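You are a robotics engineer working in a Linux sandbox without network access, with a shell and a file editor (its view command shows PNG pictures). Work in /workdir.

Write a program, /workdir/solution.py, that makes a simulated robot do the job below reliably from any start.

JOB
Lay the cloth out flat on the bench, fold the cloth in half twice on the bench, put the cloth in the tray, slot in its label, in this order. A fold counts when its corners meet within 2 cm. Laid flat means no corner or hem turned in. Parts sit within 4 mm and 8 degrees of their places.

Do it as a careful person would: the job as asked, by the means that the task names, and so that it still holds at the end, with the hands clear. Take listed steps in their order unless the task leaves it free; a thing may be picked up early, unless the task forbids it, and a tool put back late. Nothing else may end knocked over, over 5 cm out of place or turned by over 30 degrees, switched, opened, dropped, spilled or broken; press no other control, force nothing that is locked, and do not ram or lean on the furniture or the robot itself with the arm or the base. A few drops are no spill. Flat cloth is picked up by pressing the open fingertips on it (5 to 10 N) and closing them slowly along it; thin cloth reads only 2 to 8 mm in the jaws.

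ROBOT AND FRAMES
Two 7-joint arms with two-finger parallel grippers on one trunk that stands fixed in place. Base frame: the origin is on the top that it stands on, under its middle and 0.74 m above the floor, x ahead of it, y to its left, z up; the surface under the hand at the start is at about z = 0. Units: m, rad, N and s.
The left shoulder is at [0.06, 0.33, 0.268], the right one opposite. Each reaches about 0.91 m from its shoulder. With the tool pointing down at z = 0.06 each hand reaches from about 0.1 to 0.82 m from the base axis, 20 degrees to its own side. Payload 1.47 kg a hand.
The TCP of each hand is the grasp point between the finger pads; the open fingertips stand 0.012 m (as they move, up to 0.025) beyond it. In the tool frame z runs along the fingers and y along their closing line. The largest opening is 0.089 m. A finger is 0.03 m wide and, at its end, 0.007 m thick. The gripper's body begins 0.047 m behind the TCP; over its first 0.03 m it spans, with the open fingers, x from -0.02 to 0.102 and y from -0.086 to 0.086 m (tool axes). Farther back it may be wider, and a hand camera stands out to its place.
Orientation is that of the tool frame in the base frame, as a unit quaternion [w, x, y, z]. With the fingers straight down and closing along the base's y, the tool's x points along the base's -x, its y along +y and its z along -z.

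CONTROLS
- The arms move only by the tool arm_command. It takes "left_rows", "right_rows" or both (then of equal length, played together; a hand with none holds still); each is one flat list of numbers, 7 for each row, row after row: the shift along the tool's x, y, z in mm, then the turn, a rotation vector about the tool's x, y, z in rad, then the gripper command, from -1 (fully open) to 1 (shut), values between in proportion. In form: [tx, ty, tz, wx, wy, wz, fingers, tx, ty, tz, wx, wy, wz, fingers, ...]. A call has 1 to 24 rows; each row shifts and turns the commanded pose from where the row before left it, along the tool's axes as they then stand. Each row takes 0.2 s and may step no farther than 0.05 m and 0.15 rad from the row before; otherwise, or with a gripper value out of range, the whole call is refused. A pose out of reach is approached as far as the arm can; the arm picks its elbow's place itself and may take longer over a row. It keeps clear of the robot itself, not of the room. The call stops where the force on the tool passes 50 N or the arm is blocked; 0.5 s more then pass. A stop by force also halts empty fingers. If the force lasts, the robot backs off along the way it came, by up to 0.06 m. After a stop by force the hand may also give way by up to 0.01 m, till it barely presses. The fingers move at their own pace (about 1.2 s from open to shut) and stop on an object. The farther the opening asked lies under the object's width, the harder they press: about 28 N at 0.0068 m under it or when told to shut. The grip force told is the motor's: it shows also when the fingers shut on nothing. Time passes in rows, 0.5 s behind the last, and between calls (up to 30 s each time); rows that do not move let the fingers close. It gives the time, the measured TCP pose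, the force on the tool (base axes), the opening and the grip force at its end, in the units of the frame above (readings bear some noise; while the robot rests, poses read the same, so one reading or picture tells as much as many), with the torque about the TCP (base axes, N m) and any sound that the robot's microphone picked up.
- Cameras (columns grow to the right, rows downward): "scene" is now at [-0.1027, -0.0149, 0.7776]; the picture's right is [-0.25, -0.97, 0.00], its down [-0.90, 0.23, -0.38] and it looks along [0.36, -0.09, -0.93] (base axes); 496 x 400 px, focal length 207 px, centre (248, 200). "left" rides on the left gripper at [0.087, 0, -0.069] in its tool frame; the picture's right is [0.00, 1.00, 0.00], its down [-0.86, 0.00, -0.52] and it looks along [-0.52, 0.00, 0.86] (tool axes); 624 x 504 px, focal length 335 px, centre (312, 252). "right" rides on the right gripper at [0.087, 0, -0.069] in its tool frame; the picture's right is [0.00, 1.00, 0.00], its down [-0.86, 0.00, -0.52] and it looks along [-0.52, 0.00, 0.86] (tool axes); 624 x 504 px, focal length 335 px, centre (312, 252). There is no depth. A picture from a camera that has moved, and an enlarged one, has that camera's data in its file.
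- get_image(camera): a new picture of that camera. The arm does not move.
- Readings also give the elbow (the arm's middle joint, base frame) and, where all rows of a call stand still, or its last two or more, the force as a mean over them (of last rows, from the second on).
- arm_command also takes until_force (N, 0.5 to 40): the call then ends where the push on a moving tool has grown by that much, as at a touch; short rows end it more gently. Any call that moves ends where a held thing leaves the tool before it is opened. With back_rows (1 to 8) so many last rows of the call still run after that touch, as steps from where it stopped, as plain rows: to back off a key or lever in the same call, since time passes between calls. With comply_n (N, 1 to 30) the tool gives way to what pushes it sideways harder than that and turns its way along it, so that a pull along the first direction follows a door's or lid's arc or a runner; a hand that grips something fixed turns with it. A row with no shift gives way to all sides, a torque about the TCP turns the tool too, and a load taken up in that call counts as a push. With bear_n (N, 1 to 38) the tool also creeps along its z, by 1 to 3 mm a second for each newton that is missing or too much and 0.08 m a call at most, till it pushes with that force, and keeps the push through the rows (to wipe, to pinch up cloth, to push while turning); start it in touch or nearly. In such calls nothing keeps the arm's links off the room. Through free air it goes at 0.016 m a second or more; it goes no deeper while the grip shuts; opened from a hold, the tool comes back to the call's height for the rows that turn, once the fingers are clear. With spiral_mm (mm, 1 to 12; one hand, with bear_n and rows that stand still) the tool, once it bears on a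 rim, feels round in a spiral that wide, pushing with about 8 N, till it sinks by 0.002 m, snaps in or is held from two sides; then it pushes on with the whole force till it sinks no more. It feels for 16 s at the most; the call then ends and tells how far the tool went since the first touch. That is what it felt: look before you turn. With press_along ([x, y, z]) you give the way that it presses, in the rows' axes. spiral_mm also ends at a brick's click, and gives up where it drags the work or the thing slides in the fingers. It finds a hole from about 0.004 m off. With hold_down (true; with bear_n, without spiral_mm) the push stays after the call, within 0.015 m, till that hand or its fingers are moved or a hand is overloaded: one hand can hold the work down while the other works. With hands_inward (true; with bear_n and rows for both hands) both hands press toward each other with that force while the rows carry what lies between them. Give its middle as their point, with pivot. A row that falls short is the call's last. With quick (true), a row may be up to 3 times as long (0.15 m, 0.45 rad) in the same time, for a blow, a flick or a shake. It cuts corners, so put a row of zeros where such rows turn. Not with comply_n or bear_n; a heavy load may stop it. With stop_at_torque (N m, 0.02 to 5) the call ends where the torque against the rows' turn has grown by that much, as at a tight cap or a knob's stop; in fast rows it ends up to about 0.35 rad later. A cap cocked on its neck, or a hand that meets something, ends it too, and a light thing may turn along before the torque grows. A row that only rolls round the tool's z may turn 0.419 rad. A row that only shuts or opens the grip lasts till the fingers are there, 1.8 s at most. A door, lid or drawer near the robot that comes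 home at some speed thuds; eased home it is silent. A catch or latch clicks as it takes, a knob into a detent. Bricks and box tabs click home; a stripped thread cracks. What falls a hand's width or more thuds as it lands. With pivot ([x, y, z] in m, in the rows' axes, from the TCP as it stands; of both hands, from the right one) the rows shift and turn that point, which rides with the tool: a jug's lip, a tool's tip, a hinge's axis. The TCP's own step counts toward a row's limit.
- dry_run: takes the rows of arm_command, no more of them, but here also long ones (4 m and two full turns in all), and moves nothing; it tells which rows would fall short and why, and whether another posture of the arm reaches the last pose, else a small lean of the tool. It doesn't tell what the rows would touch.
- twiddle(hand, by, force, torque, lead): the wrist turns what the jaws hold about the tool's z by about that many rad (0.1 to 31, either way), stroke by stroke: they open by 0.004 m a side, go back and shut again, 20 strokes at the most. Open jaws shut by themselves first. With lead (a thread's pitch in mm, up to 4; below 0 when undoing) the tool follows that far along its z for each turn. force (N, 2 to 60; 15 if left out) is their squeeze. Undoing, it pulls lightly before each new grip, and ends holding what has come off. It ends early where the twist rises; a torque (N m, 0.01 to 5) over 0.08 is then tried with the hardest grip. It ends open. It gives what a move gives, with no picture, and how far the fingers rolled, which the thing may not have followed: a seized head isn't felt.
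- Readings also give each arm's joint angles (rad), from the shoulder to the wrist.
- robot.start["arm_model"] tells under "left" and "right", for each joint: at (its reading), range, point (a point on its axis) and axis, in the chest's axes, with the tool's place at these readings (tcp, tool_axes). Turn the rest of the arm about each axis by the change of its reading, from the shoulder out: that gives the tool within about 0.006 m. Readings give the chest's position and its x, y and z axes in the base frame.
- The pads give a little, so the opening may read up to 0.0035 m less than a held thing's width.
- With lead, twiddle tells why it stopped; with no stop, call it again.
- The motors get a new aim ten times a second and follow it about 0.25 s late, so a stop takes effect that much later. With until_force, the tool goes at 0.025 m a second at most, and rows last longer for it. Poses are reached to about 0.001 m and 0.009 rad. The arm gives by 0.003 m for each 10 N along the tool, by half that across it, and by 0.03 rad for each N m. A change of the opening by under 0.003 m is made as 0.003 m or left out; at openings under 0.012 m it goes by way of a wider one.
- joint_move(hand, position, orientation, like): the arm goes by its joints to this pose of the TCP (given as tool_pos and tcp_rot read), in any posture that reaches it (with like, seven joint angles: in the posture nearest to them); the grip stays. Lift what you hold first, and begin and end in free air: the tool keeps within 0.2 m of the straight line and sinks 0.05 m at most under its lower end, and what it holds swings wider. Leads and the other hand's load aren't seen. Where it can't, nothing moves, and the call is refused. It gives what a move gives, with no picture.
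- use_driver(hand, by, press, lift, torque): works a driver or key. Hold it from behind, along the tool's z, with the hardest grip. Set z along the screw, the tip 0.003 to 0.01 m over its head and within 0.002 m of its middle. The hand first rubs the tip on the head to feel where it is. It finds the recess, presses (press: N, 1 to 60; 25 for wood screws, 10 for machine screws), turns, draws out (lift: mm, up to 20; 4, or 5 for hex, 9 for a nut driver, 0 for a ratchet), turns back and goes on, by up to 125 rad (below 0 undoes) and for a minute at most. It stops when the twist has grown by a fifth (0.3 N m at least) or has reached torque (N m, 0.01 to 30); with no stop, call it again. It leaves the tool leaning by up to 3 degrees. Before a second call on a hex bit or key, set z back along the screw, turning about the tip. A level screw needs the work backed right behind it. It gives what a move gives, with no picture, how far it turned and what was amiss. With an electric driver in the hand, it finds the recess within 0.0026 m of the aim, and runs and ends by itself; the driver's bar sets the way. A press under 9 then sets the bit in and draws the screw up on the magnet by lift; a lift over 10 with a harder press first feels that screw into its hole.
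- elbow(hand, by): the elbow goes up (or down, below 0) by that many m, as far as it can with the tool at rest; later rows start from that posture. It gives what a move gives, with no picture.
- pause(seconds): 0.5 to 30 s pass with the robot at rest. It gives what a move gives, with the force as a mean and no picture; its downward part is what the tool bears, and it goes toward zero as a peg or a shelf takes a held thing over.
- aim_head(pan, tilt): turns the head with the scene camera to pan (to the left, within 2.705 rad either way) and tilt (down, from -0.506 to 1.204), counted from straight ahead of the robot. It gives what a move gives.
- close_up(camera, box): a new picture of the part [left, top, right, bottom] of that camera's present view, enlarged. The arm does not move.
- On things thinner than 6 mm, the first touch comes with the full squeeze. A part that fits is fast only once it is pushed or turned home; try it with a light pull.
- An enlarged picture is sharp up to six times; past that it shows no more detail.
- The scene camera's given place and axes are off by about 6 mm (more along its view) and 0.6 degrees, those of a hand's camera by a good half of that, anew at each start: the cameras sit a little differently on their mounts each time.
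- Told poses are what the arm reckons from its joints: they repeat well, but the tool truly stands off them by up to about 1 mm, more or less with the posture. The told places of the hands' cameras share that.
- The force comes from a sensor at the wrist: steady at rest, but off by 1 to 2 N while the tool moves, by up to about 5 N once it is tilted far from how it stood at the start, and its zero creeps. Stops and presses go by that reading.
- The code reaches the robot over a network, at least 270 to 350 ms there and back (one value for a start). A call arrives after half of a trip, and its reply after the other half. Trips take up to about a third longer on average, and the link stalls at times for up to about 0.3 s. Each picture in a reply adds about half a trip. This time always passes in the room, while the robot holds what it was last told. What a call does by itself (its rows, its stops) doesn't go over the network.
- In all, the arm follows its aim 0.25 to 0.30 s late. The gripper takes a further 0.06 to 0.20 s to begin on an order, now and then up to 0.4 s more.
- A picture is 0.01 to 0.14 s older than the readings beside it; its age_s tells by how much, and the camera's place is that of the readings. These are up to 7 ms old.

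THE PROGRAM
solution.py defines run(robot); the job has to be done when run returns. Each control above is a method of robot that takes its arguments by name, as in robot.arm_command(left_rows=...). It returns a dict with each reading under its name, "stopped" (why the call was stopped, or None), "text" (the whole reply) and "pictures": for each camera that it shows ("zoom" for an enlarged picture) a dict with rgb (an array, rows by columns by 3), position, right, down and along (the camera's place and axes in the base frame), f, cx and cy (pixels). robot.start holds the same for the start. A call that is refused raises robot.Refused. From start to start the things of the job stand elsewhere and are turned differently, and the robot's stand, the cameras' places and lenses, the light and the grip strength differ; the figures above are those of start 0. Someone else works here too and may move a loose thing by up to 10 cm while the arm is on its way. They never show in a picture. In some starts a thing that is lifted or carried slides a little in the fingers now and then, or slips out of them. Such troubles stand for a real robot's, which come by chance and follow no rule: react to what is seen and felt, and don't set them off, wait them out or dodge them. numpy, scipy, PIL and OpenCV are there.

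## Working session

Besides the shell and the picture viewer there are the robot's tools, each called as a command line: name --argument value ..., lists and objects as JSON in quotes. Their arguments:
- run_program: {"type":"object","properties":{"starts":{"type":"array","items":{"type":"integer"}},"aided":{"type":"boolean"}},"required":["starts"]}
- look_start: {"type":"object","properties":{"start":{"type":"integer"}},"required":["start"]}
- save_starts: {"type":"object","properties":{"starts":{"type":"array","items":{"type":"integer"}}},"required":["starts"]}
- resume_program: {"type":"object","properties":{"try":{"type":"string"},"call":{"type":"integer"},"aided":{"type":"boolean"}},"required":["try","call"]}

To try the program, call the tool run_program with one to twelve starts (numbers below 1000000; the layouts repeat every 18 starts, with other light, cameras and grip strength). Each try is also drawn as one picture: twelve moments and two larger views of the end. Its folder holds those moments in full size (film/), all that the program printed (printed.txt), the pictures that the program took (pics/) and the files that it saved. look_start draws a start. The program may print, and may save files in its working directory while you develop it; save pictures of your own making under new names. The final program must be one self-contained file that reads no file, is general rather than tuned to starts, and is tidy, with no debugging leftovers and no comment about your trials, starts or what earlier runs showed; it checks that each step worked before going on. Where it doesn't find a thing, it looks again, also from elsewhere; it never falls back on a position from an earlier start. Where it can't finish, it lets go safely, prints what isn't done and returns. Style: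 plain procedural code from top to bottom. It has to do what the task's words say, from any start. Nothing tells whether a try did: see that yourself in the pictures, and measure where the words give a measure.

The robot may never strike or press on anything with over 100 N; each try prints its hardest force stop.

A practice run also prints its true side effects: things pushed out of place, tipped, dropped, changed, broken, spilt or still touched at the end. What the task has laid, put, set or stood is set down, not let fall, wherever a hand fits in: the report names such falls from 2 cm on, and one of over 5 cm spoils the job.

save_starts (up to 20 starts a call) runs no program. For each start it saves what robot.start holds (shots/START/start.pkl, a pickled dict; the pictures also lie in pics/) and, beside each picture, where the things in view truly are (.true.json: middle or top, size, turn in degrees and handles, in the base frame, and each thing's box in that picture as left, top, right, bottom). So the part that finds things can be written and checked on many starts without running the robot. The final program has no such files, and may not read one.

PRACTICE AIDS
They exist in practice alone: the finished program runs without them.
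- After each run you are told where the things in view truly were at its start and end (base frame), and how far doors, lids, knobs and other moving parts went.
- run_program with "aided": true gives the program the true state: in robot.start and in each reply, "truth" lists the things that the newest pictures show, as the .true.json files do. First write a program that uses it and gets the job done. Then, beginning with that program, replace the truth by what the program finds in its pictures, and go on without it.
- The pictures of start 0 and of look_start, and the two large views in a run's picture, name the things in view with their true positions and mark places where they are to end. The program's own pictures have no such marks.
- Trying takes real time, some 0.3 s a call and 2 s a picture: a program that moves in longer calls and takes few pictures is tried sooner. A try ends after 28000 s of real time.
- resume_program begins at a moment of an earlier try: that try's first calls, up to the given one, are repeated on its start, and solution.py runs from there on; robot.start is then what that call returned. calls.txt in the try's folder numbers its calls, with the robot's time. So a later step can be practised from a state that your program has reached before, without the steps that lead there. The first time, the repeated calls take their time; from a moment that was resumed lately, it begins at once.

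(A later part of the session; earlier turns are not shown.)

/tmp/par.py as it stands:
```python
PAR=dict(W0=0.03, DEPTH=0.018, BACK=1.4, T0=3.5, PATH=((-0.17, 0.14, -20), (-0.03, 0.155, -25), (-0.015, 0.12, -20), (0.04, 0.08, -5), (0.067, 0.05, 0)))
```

View /workdir/pics/m.png

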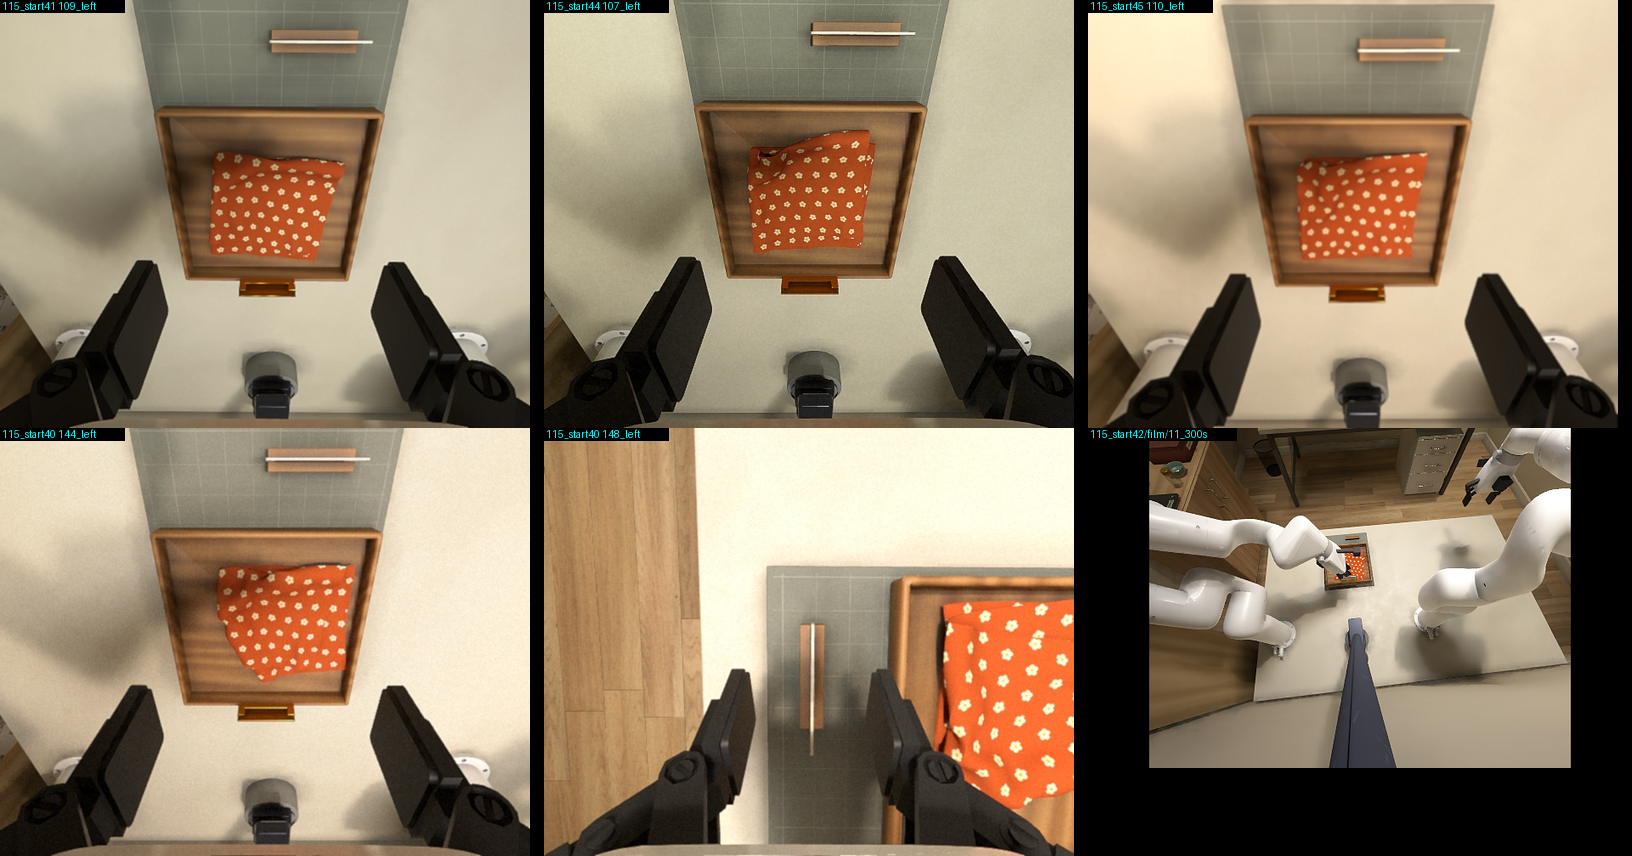

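```bash
cd /workdir/src; ls -la; cat mk.sh pp.sh; cat a_base.py
```

```text
total 184
drwxr-xr-x 2 agent agent  4096 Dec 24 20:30 .
drwxr-xr-x 9 agent agent  4096 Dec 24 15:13 ..
-rw-r--r-- 1 agent agent  7898 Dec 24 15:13 a_base.py
-rw-r--r-- 1 agent agent  7259 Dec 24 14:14 b_see.py
-rw-r--r-- 1 agent agent  1982 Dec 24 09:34 c_find.py
-rw-r--r-- 1 agent agent 12425 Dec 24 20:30 d_cloth.py
-rw-r--r-- 1 agent agent  4114 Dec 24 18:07 dbg.py
-rw-r--r-- 1 agent agent  3686 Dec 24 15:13 e_label.py
-rwxr-xr-x 1 agent agent   142 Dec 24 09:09 mk.sh
-rw-r--r-- 1 agent agent   765 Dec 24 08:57 off.py
-rw-r--r-- 1 agent agent  9336 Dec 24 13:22 old_d_cloth.txt
-rwxr-xr-x 1 agent agent    96 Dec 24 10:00 pp.sh
-rw-r--r-- 1 agent agent   290 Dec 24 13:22 t_all.py
-rw-r--r-- 1 agent agent   546 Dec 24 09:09 t_begin.py
-rw-r--r-- 1 agent agent  2262 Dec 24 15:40 t_c.py
-rw-r--r-- 1 agent agent  2491 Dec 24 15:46 t_c2.py
-rw-r--r-- 1 agent agent  1964 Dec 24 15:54 t_c3.py
-rw-r--r-- 1 agent agent  2229 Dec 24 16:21 t_c4.py
-rw-r--r-- 1 agent agent  2277 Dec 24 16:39 t_c5.py
-rw-r--r-- 1 agent agent  2677 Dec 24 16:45 t_c6.py
-rw-r--r-- 1 agent agent  2936 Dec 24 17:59 t_c7.py
-rw-r--r-- 1 agent agent   674 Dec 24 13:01 t_d.py
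-rw-r--r-- 1 agent agent   180 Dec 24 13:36 t_f.py
-rw-r--r-- 1 agent agent  1668 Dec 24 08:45 t_flat.py
-rw-r--r-- 1 agent agent   166 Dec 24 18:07 t_g.py
-rw-r--r-- 1 agent agent    91 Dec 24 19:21 t_h.py
-rw-r--r-- 1 agent agent  1342 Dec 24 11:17 t_j.py
-rw-r--r-- 1 agent agent  1536 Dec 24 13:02 t_l.py
-rw-r--r-- 1 agent agent  1439 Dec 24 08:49 t_lab1.py
-rw-r--r-- 1 agent agent  1677 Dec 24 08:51 t_lab2.py
-rw-r--r-- 1 agent agent  1855 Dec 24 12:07 t_p.py
-rw-r--r-- 1 agent agent   219 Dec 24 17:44 t_q.py
-rw-r--r-- 1 agent agent  1292 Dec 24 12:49 t_s.py
-rw-r--r-- 1 agent agent  2204 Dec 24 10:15 t_t.py
-rw-r--r-- 1 agent agent   258 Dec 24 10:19 t_two.py
-rw-r--r-- 1 agent agent  2744 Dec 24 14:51 t_u.py
-rw-r--r-- 1 agent agent  2020 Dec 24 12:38 t_w.py
-rw-r--r-- 1 agent agent   176 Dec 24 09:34 t_x.py
#!/bin/bash
cd /workdir/src; cat a_base.py b_see.py c_find.py d_cloth.py $(ls e_label.py 2>/dev/null) dbg.py t_begin.py "$@" > ../solution.py
#!/bin/bash
# pp.sh main.py 'PARAMS'
echo "$2" > /tmp/par.py; /workdir/src/mk.sh /tmp/par.py $1
"""Lay a cloth flat, fold it twice, put it in the tray and slot in the tray's label."""
import cv2
import numpy as np
from scipy import ndimage
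from scipy.optimize import least_squares
from scipy.spatial import ConvexHull
from scipy.spatial.transform import Rotation

BOTH = ("left", "right")
SIDE = {"left": 1.0, "right": -1.0}
OPEN = 0.089            # widest opening of the jaws
CLOTH = 0.28            # length of the cloth's sides
TIPS = 0.026            # height of the TCP over the surface that the fingertips touch
PROPPED = 0.006         # jaws that stay wider than this are propped open by a loop of cloth
LANDING = 65            # heading along which the cloth is laid down after its second fold

# The hand's camera, and edges of the open finger (two ends in mm, points on it), in the tool frame.
CAMERA_PLACE = np.array([0.0866, 0.0, -0.0691])
CAMERA_AXES = np.array([[0.0, 1.0, 0.0], [-0.8559, 0.0, -0.5171], [-0.5171, 0.0, 0.8559]]).T
FINGER_EDGES = (((15, 46.6, 9.9), (15, 50.6, 9.9), 5), ((15, 51.6, 8), (15, 51.6, -4), 12),
                ((9, 44.4, 10.5), (-8, 44.4, 10.5), 14), ((-15, 44.4, 4.5), (-15, 44.4, -17.5), 18))

# Shapes as boxes (along, across, heights): the tray with its label holder, and the label's stand.
TRAY = (((-0.112, 0.112), (-0.112, 0.112), (0.009, 0.039)), ((-0.112, -0.1045), (-0.037, 0.037), (0.039, 0.063)))
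STAND = (((-0.010, 0.010), (-0.037, 0.037), (0.009, 0.023)),)

state = {}              # the robot, its newest readings, and what has been found so far


class Trouble(Exception):
    """A step has failed in a way that the step itself cannot mend."""


# ---------------------------------------------------------------- geometry

def unit(v):
    return np.asarray(v, float) / np.linalg.norm(v)


def heading(v):
    return float(np.degrees(np.arctan2(v[1], v[0])))


def axes(angle):
    """The level direction at this heading, and the one to its left."""
    c, s = np.cos(np.radians(angle)), np.sin(np.radians(angle))
    return np.array([c, s]), np.array([-s, c])


def wrap(angle, period=360.0):
    return (angle + period / 2) % period - period / 2


def at(point, z):
    return np.array([point[0], point[1], z], float)


def down(side, lean=0.0, roll=0.0):
    """Fingers down, camera towards heading `side`, wrist leaning `lean` degrees towards the camera."""
    turn = Rotation.from_euler("ZYX", [side, lean, roll], degrees=True).as_matrix()
    return turn @ np.diag([1.0, -1.0, -1.0])


# ---------------------------------------------------------------- the arms

def call(control, **args):
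    reply = getattr(state["robot"], control)(**args)
    state["now"].update(reply)
    return reply


def pose(hand):
    w, x, y, z = state["now"][hand + "_tcp_rot"]
    return np.array(state["now"][hand + "_tool_pos"], float), Rotation.from_quat([x, y, z, w]).as_matrix()


def width(hand):
    return state["now"][hand + "_grip_width"]


def play(paths, **options):
    """Run lists of (place, turn, opening), one for each hand. Gives why it stopped, or None."""
    rows = {}
    for hand, path in paths.items():
        place, turn = pose(hand)
        rows[hand] = []
        for p, r, opening in path:
            rows[hand].append([*(turn.T @ (p - place) * 1000), *Rotation.from_matrix(turn.T @ r).as_rotvec(),
                               np.clip(1 - 2 * opening / OPEN, -1, 1)])
            place, turn = p, r
        state["opening"][hand] = path[-1][2]
    for first in range(0, len(rows[hand]), 24):
        args = {h + "_rows": np.ravel(rows[h][first:first + 24]).tolist() for h in rows}
        stopped = call("arm_command", **args, **options)["stopped"]
        if stopped and "until_force" not in options: dbg("STOP", stopped)  #DBG
        if stopped:
            return stopped
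    return None


def route(stops, step, swing=0.13):
    """Straight lines through stops, each a dict of hand: (place, turn) or (place, turn, opening)."""
    last = {hand: (*pose(hand), state["opening"][hand]) for hand in stops[0]}
    paths = {hand: [] for hand in last}
    for stop in stops:
        spin = {h: Rotation.from_matrix(last[h][1].T @ stop[h][1]).as_rotvec() for h in last}
        count = int(max(max(np.linalg.norm(stop[h][0] - last[h][0]) / step, np.linalg.norm(spin[h]) / swing)
                        for h in last)) + 1
        for hand, (place, turn, opening) in last.items():
            goal = (*stop[hand], opening)[:3]
            for share in np.arange(1, count + 1) / count:
                paths[hand].append((place + (goal[0] - place) * share,
                                    turn @ Rotation.from_rotvec(spin[hand] * share).as_matrix(), goal[2]))
            last[hand] = goal
    return paths


def move(*stops, step=0.04):
    """Move through the stops; it is trouble if a hand is stopped or falls far short."""
    stopped = play(route(stops, step))
    if stopped and "left the tool" in stopped and all(state["opening"][hand] > 0 for hand in stops[0]):
        stopped = play(route(stops[-1:], step))
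    for hand, goal in stops[-1].items():
        if np.linalg.norm(pose(hand)[0] - goal[0]) > 0.008: dbg("short", hand, goal[0], pose(hand)[0] - goal[0])  #DBG
        if stopped or np.linalg.norm(pose(hand)[0] - goal[0]) > 0.025:
            raise Trouble("the %s hand did not get there (%s)" % (hand, stopped or "out of reach"))


def rise(hands, z, step=0.03):
    move({h: (at(pose(h)[0], max(z, pose(h)[0][2])), pose(h)[1]) for h in hands}, step=step)


def set_jaws(hands, opening):
    play({h: [(*pose(h), opening)] for h in hands})


def shoulder(hand):
    start = state["robot"].start
    return np.add(start["arm_model"][hand]["point"][0], start["chest position"])


def posture(hand, place, turn):
    """Joint angles for a pose with the elbow straight up, and how far they miss it."""
    start = state["robot"].start
    arm = start["arm_model"][hand]

    def miss(angles):
        spin, shift = np.eye(3), np.array(start["chest position"], float)
        for axis, point, change in zip(arm["axis"], np.array(arm["point"]), angles - arm["at"]):
            joint = Rotation.from_rotvec(unit(axis) * change).as_matrix()
            spin, shift = spin @ joint, shift + spin @ (point - joint @ point)
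        error = Rotation.from_matrix(np.array(arm["tool_axes"]) @ spin.T @ turn).as_rotvec()
        return np.r_[spin @ arm["tcp"] + shift - place, 0.1 * error, 0.005 * angles[2]]

    way, sense = heading(place - shoulder(hand)), np.sign(arm["axis"][0][2])
    guess = [sense * np.radians(way), 0.2, 0, 1.8, 0, 1.0, -sense * np.radians(wrap(heading(turn[:, 0]) - way))]
    fit = least_squares(miss, guess)
    return fit.x, np.abs(fit.fun[:6]).max()


def swing_to(hand, place, turn):
    """Go by the joints, through free air, and arrive with the elbow straight up."""
    x, y, z, w = Rotation.from_matrix(turn).as_quat().tolist()
    reply = call("joint_move", hand=hand, position=np.asarray(place, float).tolist(), orientation=[w, x, y, z],
                 like=posture(hand, place, turn)[0].tolist())
    if reply["stopped"]:
        raise Trouble("the %s arm was stopped (%s)" % (hand, reply["stopped"]))


def touch(hand, floor):
    """Lower a hand till it meets something; it is trouble if it meets nothing."""
    place, turn = pose(hand)
    if not play(route([{hand: (at(place, floor + TIPS - 0.012), turn)}], 0.003), until_force=3):
        raise Trouble("the %s hand felt nothing under it" % hand)


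def drag(hand, stops, step=0.018):
    """Press on the cloth and slide it through stops of (point, degrees turned in all)."""
    place, turn = pose(hand)
    paths = route([{hand: (place, turn)}] * 3 + [
        {hand: (at(point, place[2]), Rotation.from_euler("z", angle, degrees=True).as_matrix() @ turn)}
        for point, angle in stops], step, 0.1)
    if play(paths, bear_n=4):
        raise Trouble("the %s hand was stopped as it slid the cloth" % hand)
```

```bash
cd /workdir/src; cat b_see.py c_find.py
```

```text
# ---------------------------------------------------------------- pictures

def prepare(picture, camera):
    """A picture with its colours as floats and its camera's axes as the columns of a matrix."""
    return {"camera": camera, "rgb": np.asarray(picture["rgb"], np.float32), "f": picture["f"],
            "centre": np.array([picture["cx"], picture["cy"]], float), "eye": np.array(picture["position"], float),
            "frame": np.array([picture["right"], picture["down"], picture["along"]], float).T}


def snap(camera):
    view = prepare(call("get_image", camera=camera)["pictures"][camera], camera)
    if camera in BOTH and width(camera) > OPEN - 0.0005 and state["misfit"][camera] > 0.35:
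        calibrate(view)
    return view


def mounted(view):
    """Place and axes of a view's camera, with what is known of its mount's error."""
    error = state["mount"][view["camera"]]
    return view["eye"] + view["frame"] @ error[:3], view["frame"] @ Rotation.from_rotvec(error[3:]).as_matrix()


def project(view, points):
    eye, frame = mounted(view)
    local = (np.asarray(points, float) - eye) @ frame
    return view["centre"] + view["f"] * local[..., :2] / np.maximum(local[..., 2:], 1e-3)


def on_plane(view, pixels, z):
    eye, frame = mounted(view)
    slope = (np.asarray(pixels, float) - view["centre"]) / view["f"]
    ray = slope @ frame[:, :2].T + frame[:, 2]
    return (eye + ray * (z - eye[2]) / np.minimum(ray[..., 2:], -1e-3))[..., :2]


def sample(image, pixels):
    return ndimage.map_coordinates(image, [pixels[..., 1], pixels[..., 0]], order=1, mode="nearest")


def calibrate(view):
    """Find how a hand's camera truly sits on its mount, from the outline of the open fingers."""
    hand = view["camera"]
    grey = cv2.GaussianBlur(cv2.resize(view["rgb"][..., 0], None, fx=3, fy=3, interpolation=cv2.INTER_CUBIC), (0, 0), 1.5)
    window, white = np.ones((19, 19), np.uint8), np.percentile(grey, 80)
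    light, dark = cv2.dilate(grey, window), cv2.erode(grey, window)
    finger = np.where((light > 0.4 * white) & (dark < 0.3 * white), grey < (light + dark) / 2, grey < 0.3 * white)
    inside, outside = (cv2.distanceTransform(m.astype(np.uint8), cv2.DIST_L2, 0) for m in (finger, ~finger))
    distance = cv2.GaussianBlur(np.where(finger, 0.5 - inside, outside - 0.5), (0, 0), 0.8)
    edges = np.concatenate([np.linspace(*edge) for edge in FINGER_EDGES]) / 1000
    edges = np.r_[edges, edges * [1, -1, 1]]
    in_tool = dict(view, eye=CAMERA_PLACE, frame=CAMERA_AXES)
    spread, before = np.array([0.004] * 3 + [0.002, 0.003, 0.006]), state["mount"][hand]

    def miss(error):
        state["mount"][hand] = error
        return np.r_[sample(distance, 3 * project(in_tool, edges) + 1), 0.75 * error / spread]

    fit = least_squares(miss, before, x_scale=spread, loss="soft_l1")
    misfit = float(np.sqrt(np.mean(fit.fun[:-6] ** 2)))
    state["mount"][hand] = fit.x if misfit < state["misfit"][hand] else before
    state["misfit"][hand] = min(misfit, state["misfit"][hand])
    dbg("calibrate", hand, (fit.x * 1000).round(1), "%.2f" % misfit)  #DBG


def tint(view, other):
    """How much redder each pixel is than the pale bench: log of red over green (1) or over blue (2)."""
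    colour = cv2.GaussianBlur(view["rgb"], (0, 0), 0.7) + 4
    ratio = np.log(colour[..., 0] / colour[..., other])
    return ratio - np.median(ratio[colour[..., 1] >= np.percentile(colour[..., 1], 75)])


def rims(mask):
    return [rim[:, 0] for rim in cv2.findContours(mask.astype(np.uint8), cv2.RETR_EXTERNAL, cv2.CHAIN_APPROX_NONE)[0]]


def is_whole(view, rim):
    return rim.min() > 2 and (rim.max(0) < np.array(view["rgb"].shape[1::-1]) - 3).all()


def cloth_outline(view, z=0.002):
    """Outline of the cloth at height z, and whether the picture holds all of it; None if there is none."""
    red = tint(view, 1)
    count, labels = cv2.connectedComponents((red > 0.52).astype(np.uint8))
    votes = np.bincount(labels[red > 0.68], minlength=count)
    if votes.max() < 40:
        return None, False
    rim = np.concatenate(rims((votes > 0.2 * votes.max())[labels]))
    return on_plane(view, rim, z), is_whole(view, rim)


def corner(outline, u, v):
    """The corner of an outline that points along u + v."""
    a, b = outline @ u, outline @ v
    tip = np.argmax(a + b)
    near = np.hypot(a - a[tip], b - b[tip]) < 0.018
    return a[near].max() * u + b[near].max() * v


def corners(outline, ahead=0.0):
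    """Far right, far left, near left and near right corner, with far about the heading `ahead`."""
    angle = cv2.minAreaRect((outline * 1000).astype(np.float32))[2]
    u, v = axes(ahead + wrap(angle - ahead, 90))
    return np.array([corner(outline, u * s, v * t) for s, t in ((1, -1), (1, 1), (-1, 1), (-1, -1))])


def sides(quad):
    """Lengths of the far, left, near and right side."""
    return np.linalg.norm(np.roll(quad, -1, 0) - quad, axis=1)


def area(outline):
    return cv2.contourArea((outline * 1000).astype(np.float32)) / 1e6


def off_outline(view, rim, boxes, spot):
    """Distance in pixels of each point of a rim from the outline of boxes that stand at (x, y, heading)."""
    u, v = axes(spot[2])
    gaps = []
    for along, across, heights in boxes:
        tips = project(view, [at(spot[:2] + a * u + b * v, z) for a in along for b in across for z in heights])
        planes = ConvexHull(tips).equations
        gaps.append((rim @ planes[:, :2].T + planes[:, 2]).max(1))
    return np.min(gaps, 0) + 0.5


def find_wooden(view, boxes, turns, near=(0.4, 0.0), within=0.7):
    """Where a wooden thing of this shape stands in a view, as (x, y, heading); None if it is not seen."""
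    along, across, heights = boxes[0]
    size, best = np.sort([np.ptp(along), np.ptp(across)]), (0.55, None)
    bridge = np.ones((2 * int(0.003 * view["f"] / view["eye"][2]) + 1,) * 2, np.uint8)
    brown = tint(view, 2)
    masks = [cv2.morphologyEx((brown > level).astype(np.uint8), cv2.MORPH_CLOSE, bridge) for level in (0.25, 0.35, 0.45)]
    for rim in [rim for mask in masks for rim in rims(mask)]:
        middle, extent, angle = cv2.minAreaRect((on_plane(view, rim, heights[1]) * 1000).astype(np.float32))
        middle, unlike = np.divide(middle, 1000), np.abs(np.sort(extent) / 1000 - 1.1 * size) > 0.12 * size + 0.008
        if unlike.any() or not is_whole(view, rim) or np.linalg.norm(middle - near) > within:
            continue
        for quarter in range(turns):
            guess = [*middle, angle + 90 * quarter]
            fit = least_squares(lambda spot: off_outline(view, rim, boxes, spot), guess, loss="cauchy",
                                x_scale=[0.001, 0.001, 1.0])
            score = np.mean(np.abs(fit.fun) < 1.2 + 0.0006 * view["f"] / view["eye"][2])
            if score > best[0]:
                best = score, fit.x
    dbg("find", view["camera"], len(boxes), "%.2f" % best[0], best[1])  #DBG
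    return best[1]


def overlook(hand, point, z, side=0.0):
    """A pose at height z, within easy reach, from which the hand's camera has this point in free view."""
    base = shoulder(hand)[:2]
    out = point[:2] + axes(side)[0] * (0.42 * z - 0.058) - base
    return at(base + unit(out) * np.clip(np.linalg.norm(out), 0.33, 0.62), z), down(side)


# ---------------------------------------------------------------- finding things

def park_left():
    """The left hand waits over the tray, out of the right hand's way."""
    move({"left": (*overlook("left", state["tray"][:2] + [0.03, 0], 0.25), OPEN)})


def find_tray():
    """Find the tray with the scene camera, or else from the left hand, and then look at it from above."""
    view = prepare(state["robot"].start["pictures"]["scene"], "scene")
    tray = find_wooden(view, TRAY, 4)
    here = pose("left")[0][:2]
    for point in ([] if tray is None else [tray[:2] + [0.03, 0]]) + [here, here + [0, 0.12], here - [0, 0.15]]:
        swing_to("left", *overlook("left", point, 0.25))
        tray = find_wooden(snap("left"), TRAY, 4)
        if tray is not None:
            state["tray"] = tray
            return
    raise Trouble("the tray was not found")


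def see_cloth(guess, z=0.33):
    """The whole outline of the cloth, seen from the right hand, which looks around if it has to."""
    others = [guess + shift for shift in ([0, 0.2], [0, -0.2], [0.1, 0.4], [0.15, 0])]
    for _ in range(7):
        move({"right": (*overlook("right", guess, z), OPEN)})
        outline, whole = cloth_outline(snap("right"))
        if whole:
            dbg("seen", mm(corners(outline)), mm(sides(corners(outline))), "%.4f" % area(outline))  #DBG
            return outline
        if outline is not None:
            guess, z = (outline.min(0) + outline.max(0)) / 2, min(z + 0.05, 0.38)
        elif others:
            guess, z = others.pop(0), 0.33
    raise Trouble("the cloth was not found")


def find_cloth():
    seen = [cloth_outline(prepare(picture, camera))[0] for camera, picture in state["robot"].start["pictures"].items()]
    points = np.concatenate([outline for outline in seen if outline is not None] or [[pose("right")[0][:2]]])
    guess = (points.min(0) + points.max(0)) / 2
    swing_to("right", *overlook("right", guess, 0.33))
    return see_cloth(guess)
```

```bash
cd /workdir/src; cat d_cloth.py
```

```text
# ---------------------------------------------------------------- the cloth

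def work_place():
    """The middle of the free bench beside the tray, where both hands reach."""
    return np.array([0.39, min(state["tray"][1] - 0.32, 0.0)])


def pair(middle, z, ahead, half, side=0.0, lean=0.0, tilt=0.0):
    """Both hands abreast, facing the heading `ahead`, their cameras turned outward by `side` degrees."""
    return {h: (at(middle + SIDE[h] * half * axes(ahead)[1], z), down(ahead + SIDE[h] * side, outward, SIDE[h] * tilt))
            for h, outward in zip(BOTH, np.broadcast_to(lean, 2))}


def with_jaws(stop, opening):
    return {hand: (*goal, opening) for hand, goal in stop.items()}


def twist(hand):
    """Torque about the fingers' breadth, which tells how unevenly the two fingertips bear."""
    return np.dot(state["now"][hand + "_moment"], pose(hand)[1][:, 0])


def press(hands, opening, force, tries):
    """Set the hands on the cloth, and rock them till all fingertips bear alike."""
    free = {hand: twist(hand) for hand in hands}
    for hand in hands:
        touch(hand, 0.0)
    rock = dict.fromkeys(hands, 0.0)
    for _ in range(tries):
        play({h: [(pose(h)[0], pose(h)[1] @ Rotation.from_rotvec([rock[h], 0, 0]).as_matrix(), opening)] * 3
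              for h in hands}, bear_n=force)
        uneven = {hand: (twist(hand) - free[hand]) / (force * opening / 2) for hand in hands}
        dbg("uneven", np.round(list(uneven.values()), 2))  #DBG
        rock = {hand: 0.009 * np.clip(share, -1, 1) * (abs(share) > 0.25) for hand, share in uneven.items()}
        if max(map(abs, uneven.values())) < 0.35:
            break


def pinch(hands, opening, force=7, tries=1, back=np.zeros(3)):
    """Press the hands on the cloth and close them along it. With `back`, the finger on that side stays put."""
    press(hands, opening, force, tries)
    steps = list(np.linspace(opening, 0.012, 2 + int(opening / 0.015))) + [0.0] * 3
    play({h: [(pose(h)[0] + back * (opening - max(w, 0.008)) / 2, pose(h)[1], w) for w in steps] for h in hands}, bear_n=force)
    if max(map(width, hands)) > 0.014:
        dbg("STALL", width("left"), width("right"))  #DBG
        play({h: [(*pose(h), 0.0)] * 8 for h in hands}, bear_n=5)


def half_apart():
    return np.linalg.norm((pose("left")[0] - pose("right")[0])[:2]) / 2


def is_flat(outline):
    lengths = sides(corners(outline))
    return area(outline) > 0.96 * CLOTH ** 2 and lengths.min() > 0.955 * CLOTH


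def lay_flat(outline):
    """Press on the edge that lies open and draw the cloth along by it, which pulls its pleats out."""
    quad = corners(outline)
    edge = heading(quad[1] - quad[2])
    grip = (quad[1] + quad[2]) / 2 - 0.025 * axes(edge)[1]
    move({"right": (at(grip, 0.12), down(-30), 0.0)}, {"right": (at(grip, 0.055), down(-30))})
    touch("right", 0.0)
    x, y = work_place()
    drag("right", [([x + 0.02, grip[1] + 0.04], -edge / 2), ([x + 0.03, grip[1] + 0.14], -edge), ([x, y + 0.12], -edge)])
    rise(["right"], 0.10)
    return see_cloth(work_place())


def far_corners(guesses, ahead):
    """Each hand looks at the far corner of the cloth on its side."""
    u, v = axes(ahead)
    found = {}
    for hand in BOTH:
        outline = cloth_outline(snap(hand))[0]
        found[hand] = corner(outline, u, SIDE[hand] * v)
    dbg("far corners", mm(found["right"]), mm(found["left"]))  #DBG
    return found


def over_corners(found, z, inward):
    ahead = heading(found["left"] - found["right"]) - 90
    middle = (found["left"] + found["right"]) / 2 - 0.005 * axes(ahead)[0]
    return pair(middle, z, ahead, np.linalg.norm(found["left"] - found["right"]) / 2 - inward)


def first_fold(outline):
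    """Hang the cloth by two corners, lay its lower half down, and bring the corners onto the other two."""
    quad = corners(outline)
    found, ahead = {"right": quad[0], "left": quad[1]}, heading(quad[1] - quad[0]) - 90
    move({"right": with_jaws(over_corners(found, 0.12, 0.024), 0.03)["right"]})
    move(with_jaws(over_corners(found, 0.09, 0.024), 0.03))
    found = far_corners(found, ahead)
    move(over_corners(found, 0.036, 0.024), step=0.02)
    pinch(BOTH, 0.03)
    half = half_apart() + 0.0015
    middle = (pose("left")[0] + pose("right")[0])[:2] / 2
    top = work_place() + [0.07, 0.0]
    turned = -58 * top[1]
    u = axes(turned)[0]
    move(pair(middle, 0.06, ahead, half), pair(top, 0.32, turned, half), step=0.025)
    dpull("lifted")  #DBG
    move(*[pair(top - back * u, z, turned, half) for back, z in ((0.02, 0.29), (0.185, 0.135), (0.165, 0.105))], step=0.015)
    for short in (0.07, 0.03, 0.0):
        found = far_corners(found, turned)
        ahead = heading(found["left"] - found["right"]) - 90
        u, v = axes(ahead)
        middle = (found["left"] + found["right"]) / 2 - (short + T('FU', 0.005)) * u + T('FV', -0.004) * v
        move(pair(middle, TIPS + max(0.01, 0.004 + 0.7 * short), ahead + T('FH', 0), half), step=0.012)
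    dpull("over")  #DBG
    move(pair(middle, 0.029, ahead + T('FH', 0), half - 0.004), step=0.005)
    play({h: [(*pose(h), 0.0)] * 4 for h in BOTH}, bear_n=3)
    play({h: [(pose(h)[0] + at(SIDE[h] * v, 0) * 0.011 * k, pose(h)[1], 0.03 * k) for k in (0.25, 0.5, 0.75, 1)]
          for h in BOTH}, bear_n=3)
    rise(BOTH, 0.08, 0.015)
    park_left()
    return see_cloth(middle - 0.07 * u, 0.28), ahead


def turn_strip(outline, ahead):
    """Press on the middle of the folded strip and turn it till it points ahead."""
    quad = corners(outline, ahead)
    middle, ahead = quad.mean(0), heading(quad[1] - quad[0]) - 90
    move({"right": (at(middle, 0.10), down(ahead), 0.07)}, {"right": (at(middle, 0.04), down(ahead))})
    touch("right", -0.005)
    goal = work_place() + [0.02, 0.06]
    drag("right", [(middle + [0.02, 0], 90 - ahead), (goal, 90 - ahead)], 0.015)
    rise(["right"], 0.10)
    return see_cloth(goal, 0.28)


def approach(middle, ahead, half):
    """Bring both hands, cameras outward, over a line across the cloth. Gives the outline that each one sees."""
    move({"right": (*pair(middle, 0.115, ahead, half + 0.03, 90, 12)["right"], 0.06)})
    move(with_jaws(pair(middle, 0.115, ahead, half, 90, 12), 0.06))
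    return cloth_outline(snap("left"), 0.003)[0], cloth_outline(snap("right"), 0.005)[0]


def reach(outline, origin, way, beside=0.015):
    """How far an outline extends along a ray."""
    local = outline - origin
    return (local[np.abs(local @ [way[1], -way[0]]) < beside] @ way).max(initial=-CLOTH)


def dent():
    """How deeply the strip's folded edge is tucked in beside the right hand."""
    place, turn = pose("right")
    out = unit(turn[:2, 0])
    outline, along = cloth_outline(snap("right"), 0.005)[0], np.array([out[1], -out[0]])
    spots = np.arange(0.016, 0.085, 0.004)
    edges = np.array([[reach(outline, place[:2] + s * spot * along, out, 0.002) for spot in spots] for s in (1, -1)])
    dbg("edges", mm(edges))  #DBG
    lines = np.linspace(edges[:, 0], edges[:, -1], len(spots), axis=1)
    return (lines - edges).max(1)


def grip_middle(outline, shift):
    """Pinch up a ridge across the middle of the strip. Gives where the hands stand."""
    quad = corners(outline)
    ahead = heading(quad[1] - quad[2])
    u, v = axes(ahead)
    left, right = approach(quad.mean(0), ahead, 0.055)
    far, near = corner(left, u, v), corner(left, -u, v)
    ahead = heading(far - near)
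    u, v = axes(ahead)
    origin = (far + near) / 2
    C = tquad(); mid = (C[0] + C[1]) / 2; cr = (corner(right, u, -v) + corner(right, -u, -v)) / 2  #DBG
    ends = (origin + (reach(left, origin, v) - T("INL", 0.022)) * v + (shift + T("SL", -0.001)) * u,
            origin - (reach(right, origin, -v) - T("INR", 0.016)) * v + (shift + T("SR", 0.003)) * u)
    middle, half, ahead = np.mean(ends, 0), np.linalg.norm(ends[0] - ends[1]) / 2, heading(ends[0] - ends[1]) - 90
    move(with_jaws(pair(middle, 0.07, ahead, half, 90, T("LEANS", (4, 11))), 0.056), pair(middle, 0.042, ahead, half, 90, T("LEANS", (4, 11))), step=0.02)
    pinch(BOTH, 0.056, 12, 4)
    half = half_apart() - 0.001
    ws = [[mm(width(h)) for h in BOTH]]  #DBG
    for _ in range(2):
        if max(map(width, BOTH)) > PROPPED:
            play({h: [(*pose(h), 0.022 * (width(h) > PROPPED))] * 4 + [(*pose(h), 0.0)] * 6 for h in BOTH}, bear_n=12)
            ws.append([mm(width(h)) for h in BOTH])  #DBG
    say("aim", mm((origin - mid) @ u), "cr", mm((cr - origin) @ u), "w", ws, "dent", mm(dent()))  #DBG
    return middle, ahead, half


def smooth_ridge():
    """Open the hands as they press, which lays the ridge between the fingers flat again."""
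    play({h: [(*pose(h), w) for w in np.linspace(0.0, 0.066, 8)] for h in BOTH}, bear_n=10)
    rise(BOTH, 0.115, 0.015)


def second_fold(outline):
    """Lift the strip by its middle, so that its ends hang together, and lay it down."""
    strip("turned")  #DBG
    for shift in (0.0, -0.002, 0.002):
        middle, ahead, half = grip_middle(outline, shift)
        if max(map(width, BOTH)) < PROPPED or shift > 0:
            break
        smooth_ridge()
    u, leans = axes(ahead)[0], T("LEANS", (4, 11))
    move(pair(middle, 0.05, ahead, half, 90, leans), pair(middle, 0.185, ahead, half, 90, leans), step=0.015)
    local("hang", u)  #DBG
    u, tilt = axes(LANDING)[0], T("LT", 42)
    end = np.array([0.41, min(state["tray"][1] - 0.27, -0.10)])
    start = end - 0.16 * u
    move(*[pair(middle + (start - middle) * share, 0.185 - 0.01 * share, ahead + (LANDING - ahead) * share, half, 90, (8, 14), tilt * part)
           for share, part in ((0.2, 0.6), (0.6, 1.0), (1.0, 1.0))], step=0.015)
    move(*[pair(end - short * u, z, LANDING, half, 90, (8, 14), tilt)
           for short, z in ((0.145, 0.135), (0.06, 0.09), (0.022, 0.06), (0.0, 0.044))], step=0.012)
    play({h: [(*pose(h), 0.016)] * 3 for h in BOTH})
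    move(*[pair(end + 0.025 * u, z, LANDING, half, 90, (8, 14), tilt) for z in (0.063, 0.14)], step=0.015)
    local("fold 2", u)  #DBG
    swing_to("left", *overlook("left", state["tray"][:2] + [0.03, 0], 0.25))
    swing_to("right", *overlook("right", end - 0.065 * u, 0.25))
    return see_cloth(end - 0.065 * u, 0.25)


def trailing(tips, z, way, tilt):
    """The left hand, its jaws closing along the heading `way` and its wrist tilted that way, over a place for its tips."""
    return {"left": (at(tips + TIPS * np.sin(np.radians(tilt)) * axes(way)[0], z), down(way - 90, 0, -tilt))}


def fold_edge(outline):
    """The middle of the packet's folded edge, and the heading that this edge faces."""
    quad = corners(outline, LANDING)
    dbg("packet", mm(sides(quad)), "%.4f" % area(outline))  #DBG
    ahead = heading(quad[1] - quad[0]) - 90
    u, v = axes(ahead)
    origin = (quad[0] + quad[1]) / 2 - 0.05 * u + T("SV", 0.0) * v
    return origin + reach(outline, origin, u) * u, ahead


def put_in_tray(outline):
    """Scoop the packet up by its fold, and draw it over the rim with its end trailing."""
    edge, ahead = fold_edge(outline)
    move({"right": overlook("right", work_place() - [0.0, 0.22], 0.28)})
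    move(with_jaws(trailing(edge - 0.045 * axes(ahead)[0], 0.15, ahead, 0), OPEN))
    edge, ahead = fold_edge(cloth_outline(snap("left"), 0.006)[0])
    u, opening = axes(ahead)[0], T("W0", 0.04)
    spot = edge + (opening / 2 - T("DEPTH", 0.028)) * u
    move(with_jaws(trailing(spot, 0.07, ahead, T("T0", 2.5)), opening), trailing(spot, 0.05, ahead, T("T0", 2.5)), step=0.02)
    pinch(["left"], opening, T("F", 12), 3, at(-T("BACK", 1.0) * u, 0))
    local("scoop %d" % mm(width("left")), u)  #DBG
    tray, facing = state["tray"][:2], 90 + wrap(state["tray"][2], 90)
    u, v = axes(facing)
    stops = [trailing(spot - 0.02 * u, 0.05, ahead, 0)] + [trailing(tray + forth * u + T("SV", 0.0) * v, z, facing, tilt) for forth, z, tilt in T("PATH", (
        (-0.17, 0.125, -20), (-0.03, 0.135, -30), (-0.015, 0.11, -25), (0.033, 0.075, -10), (0.055, 0.05, 0)))]
    if T("TRACE", 0):  #DBG
        for stop in stops: move(stop, step=0.012); local("%d %d" % (mm((stop["left"][0][:2] - tray) @ u), mm(stop["left"][0][2])), u); dzoom("scene", state.get("sv") or state.setdefault("sv", snap("scene")), stop["left"][0] * [1, 1, 0.4] - [0, 0.04, 0], 85)  #DBG
    else:  #DBG
      move(*stops, step=0.012)
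    set_jaws(["left"], 0.026)
    rise(["left"], 0.12, 0.012)
    park_left()
    local("in tray", u)  #DBG
```

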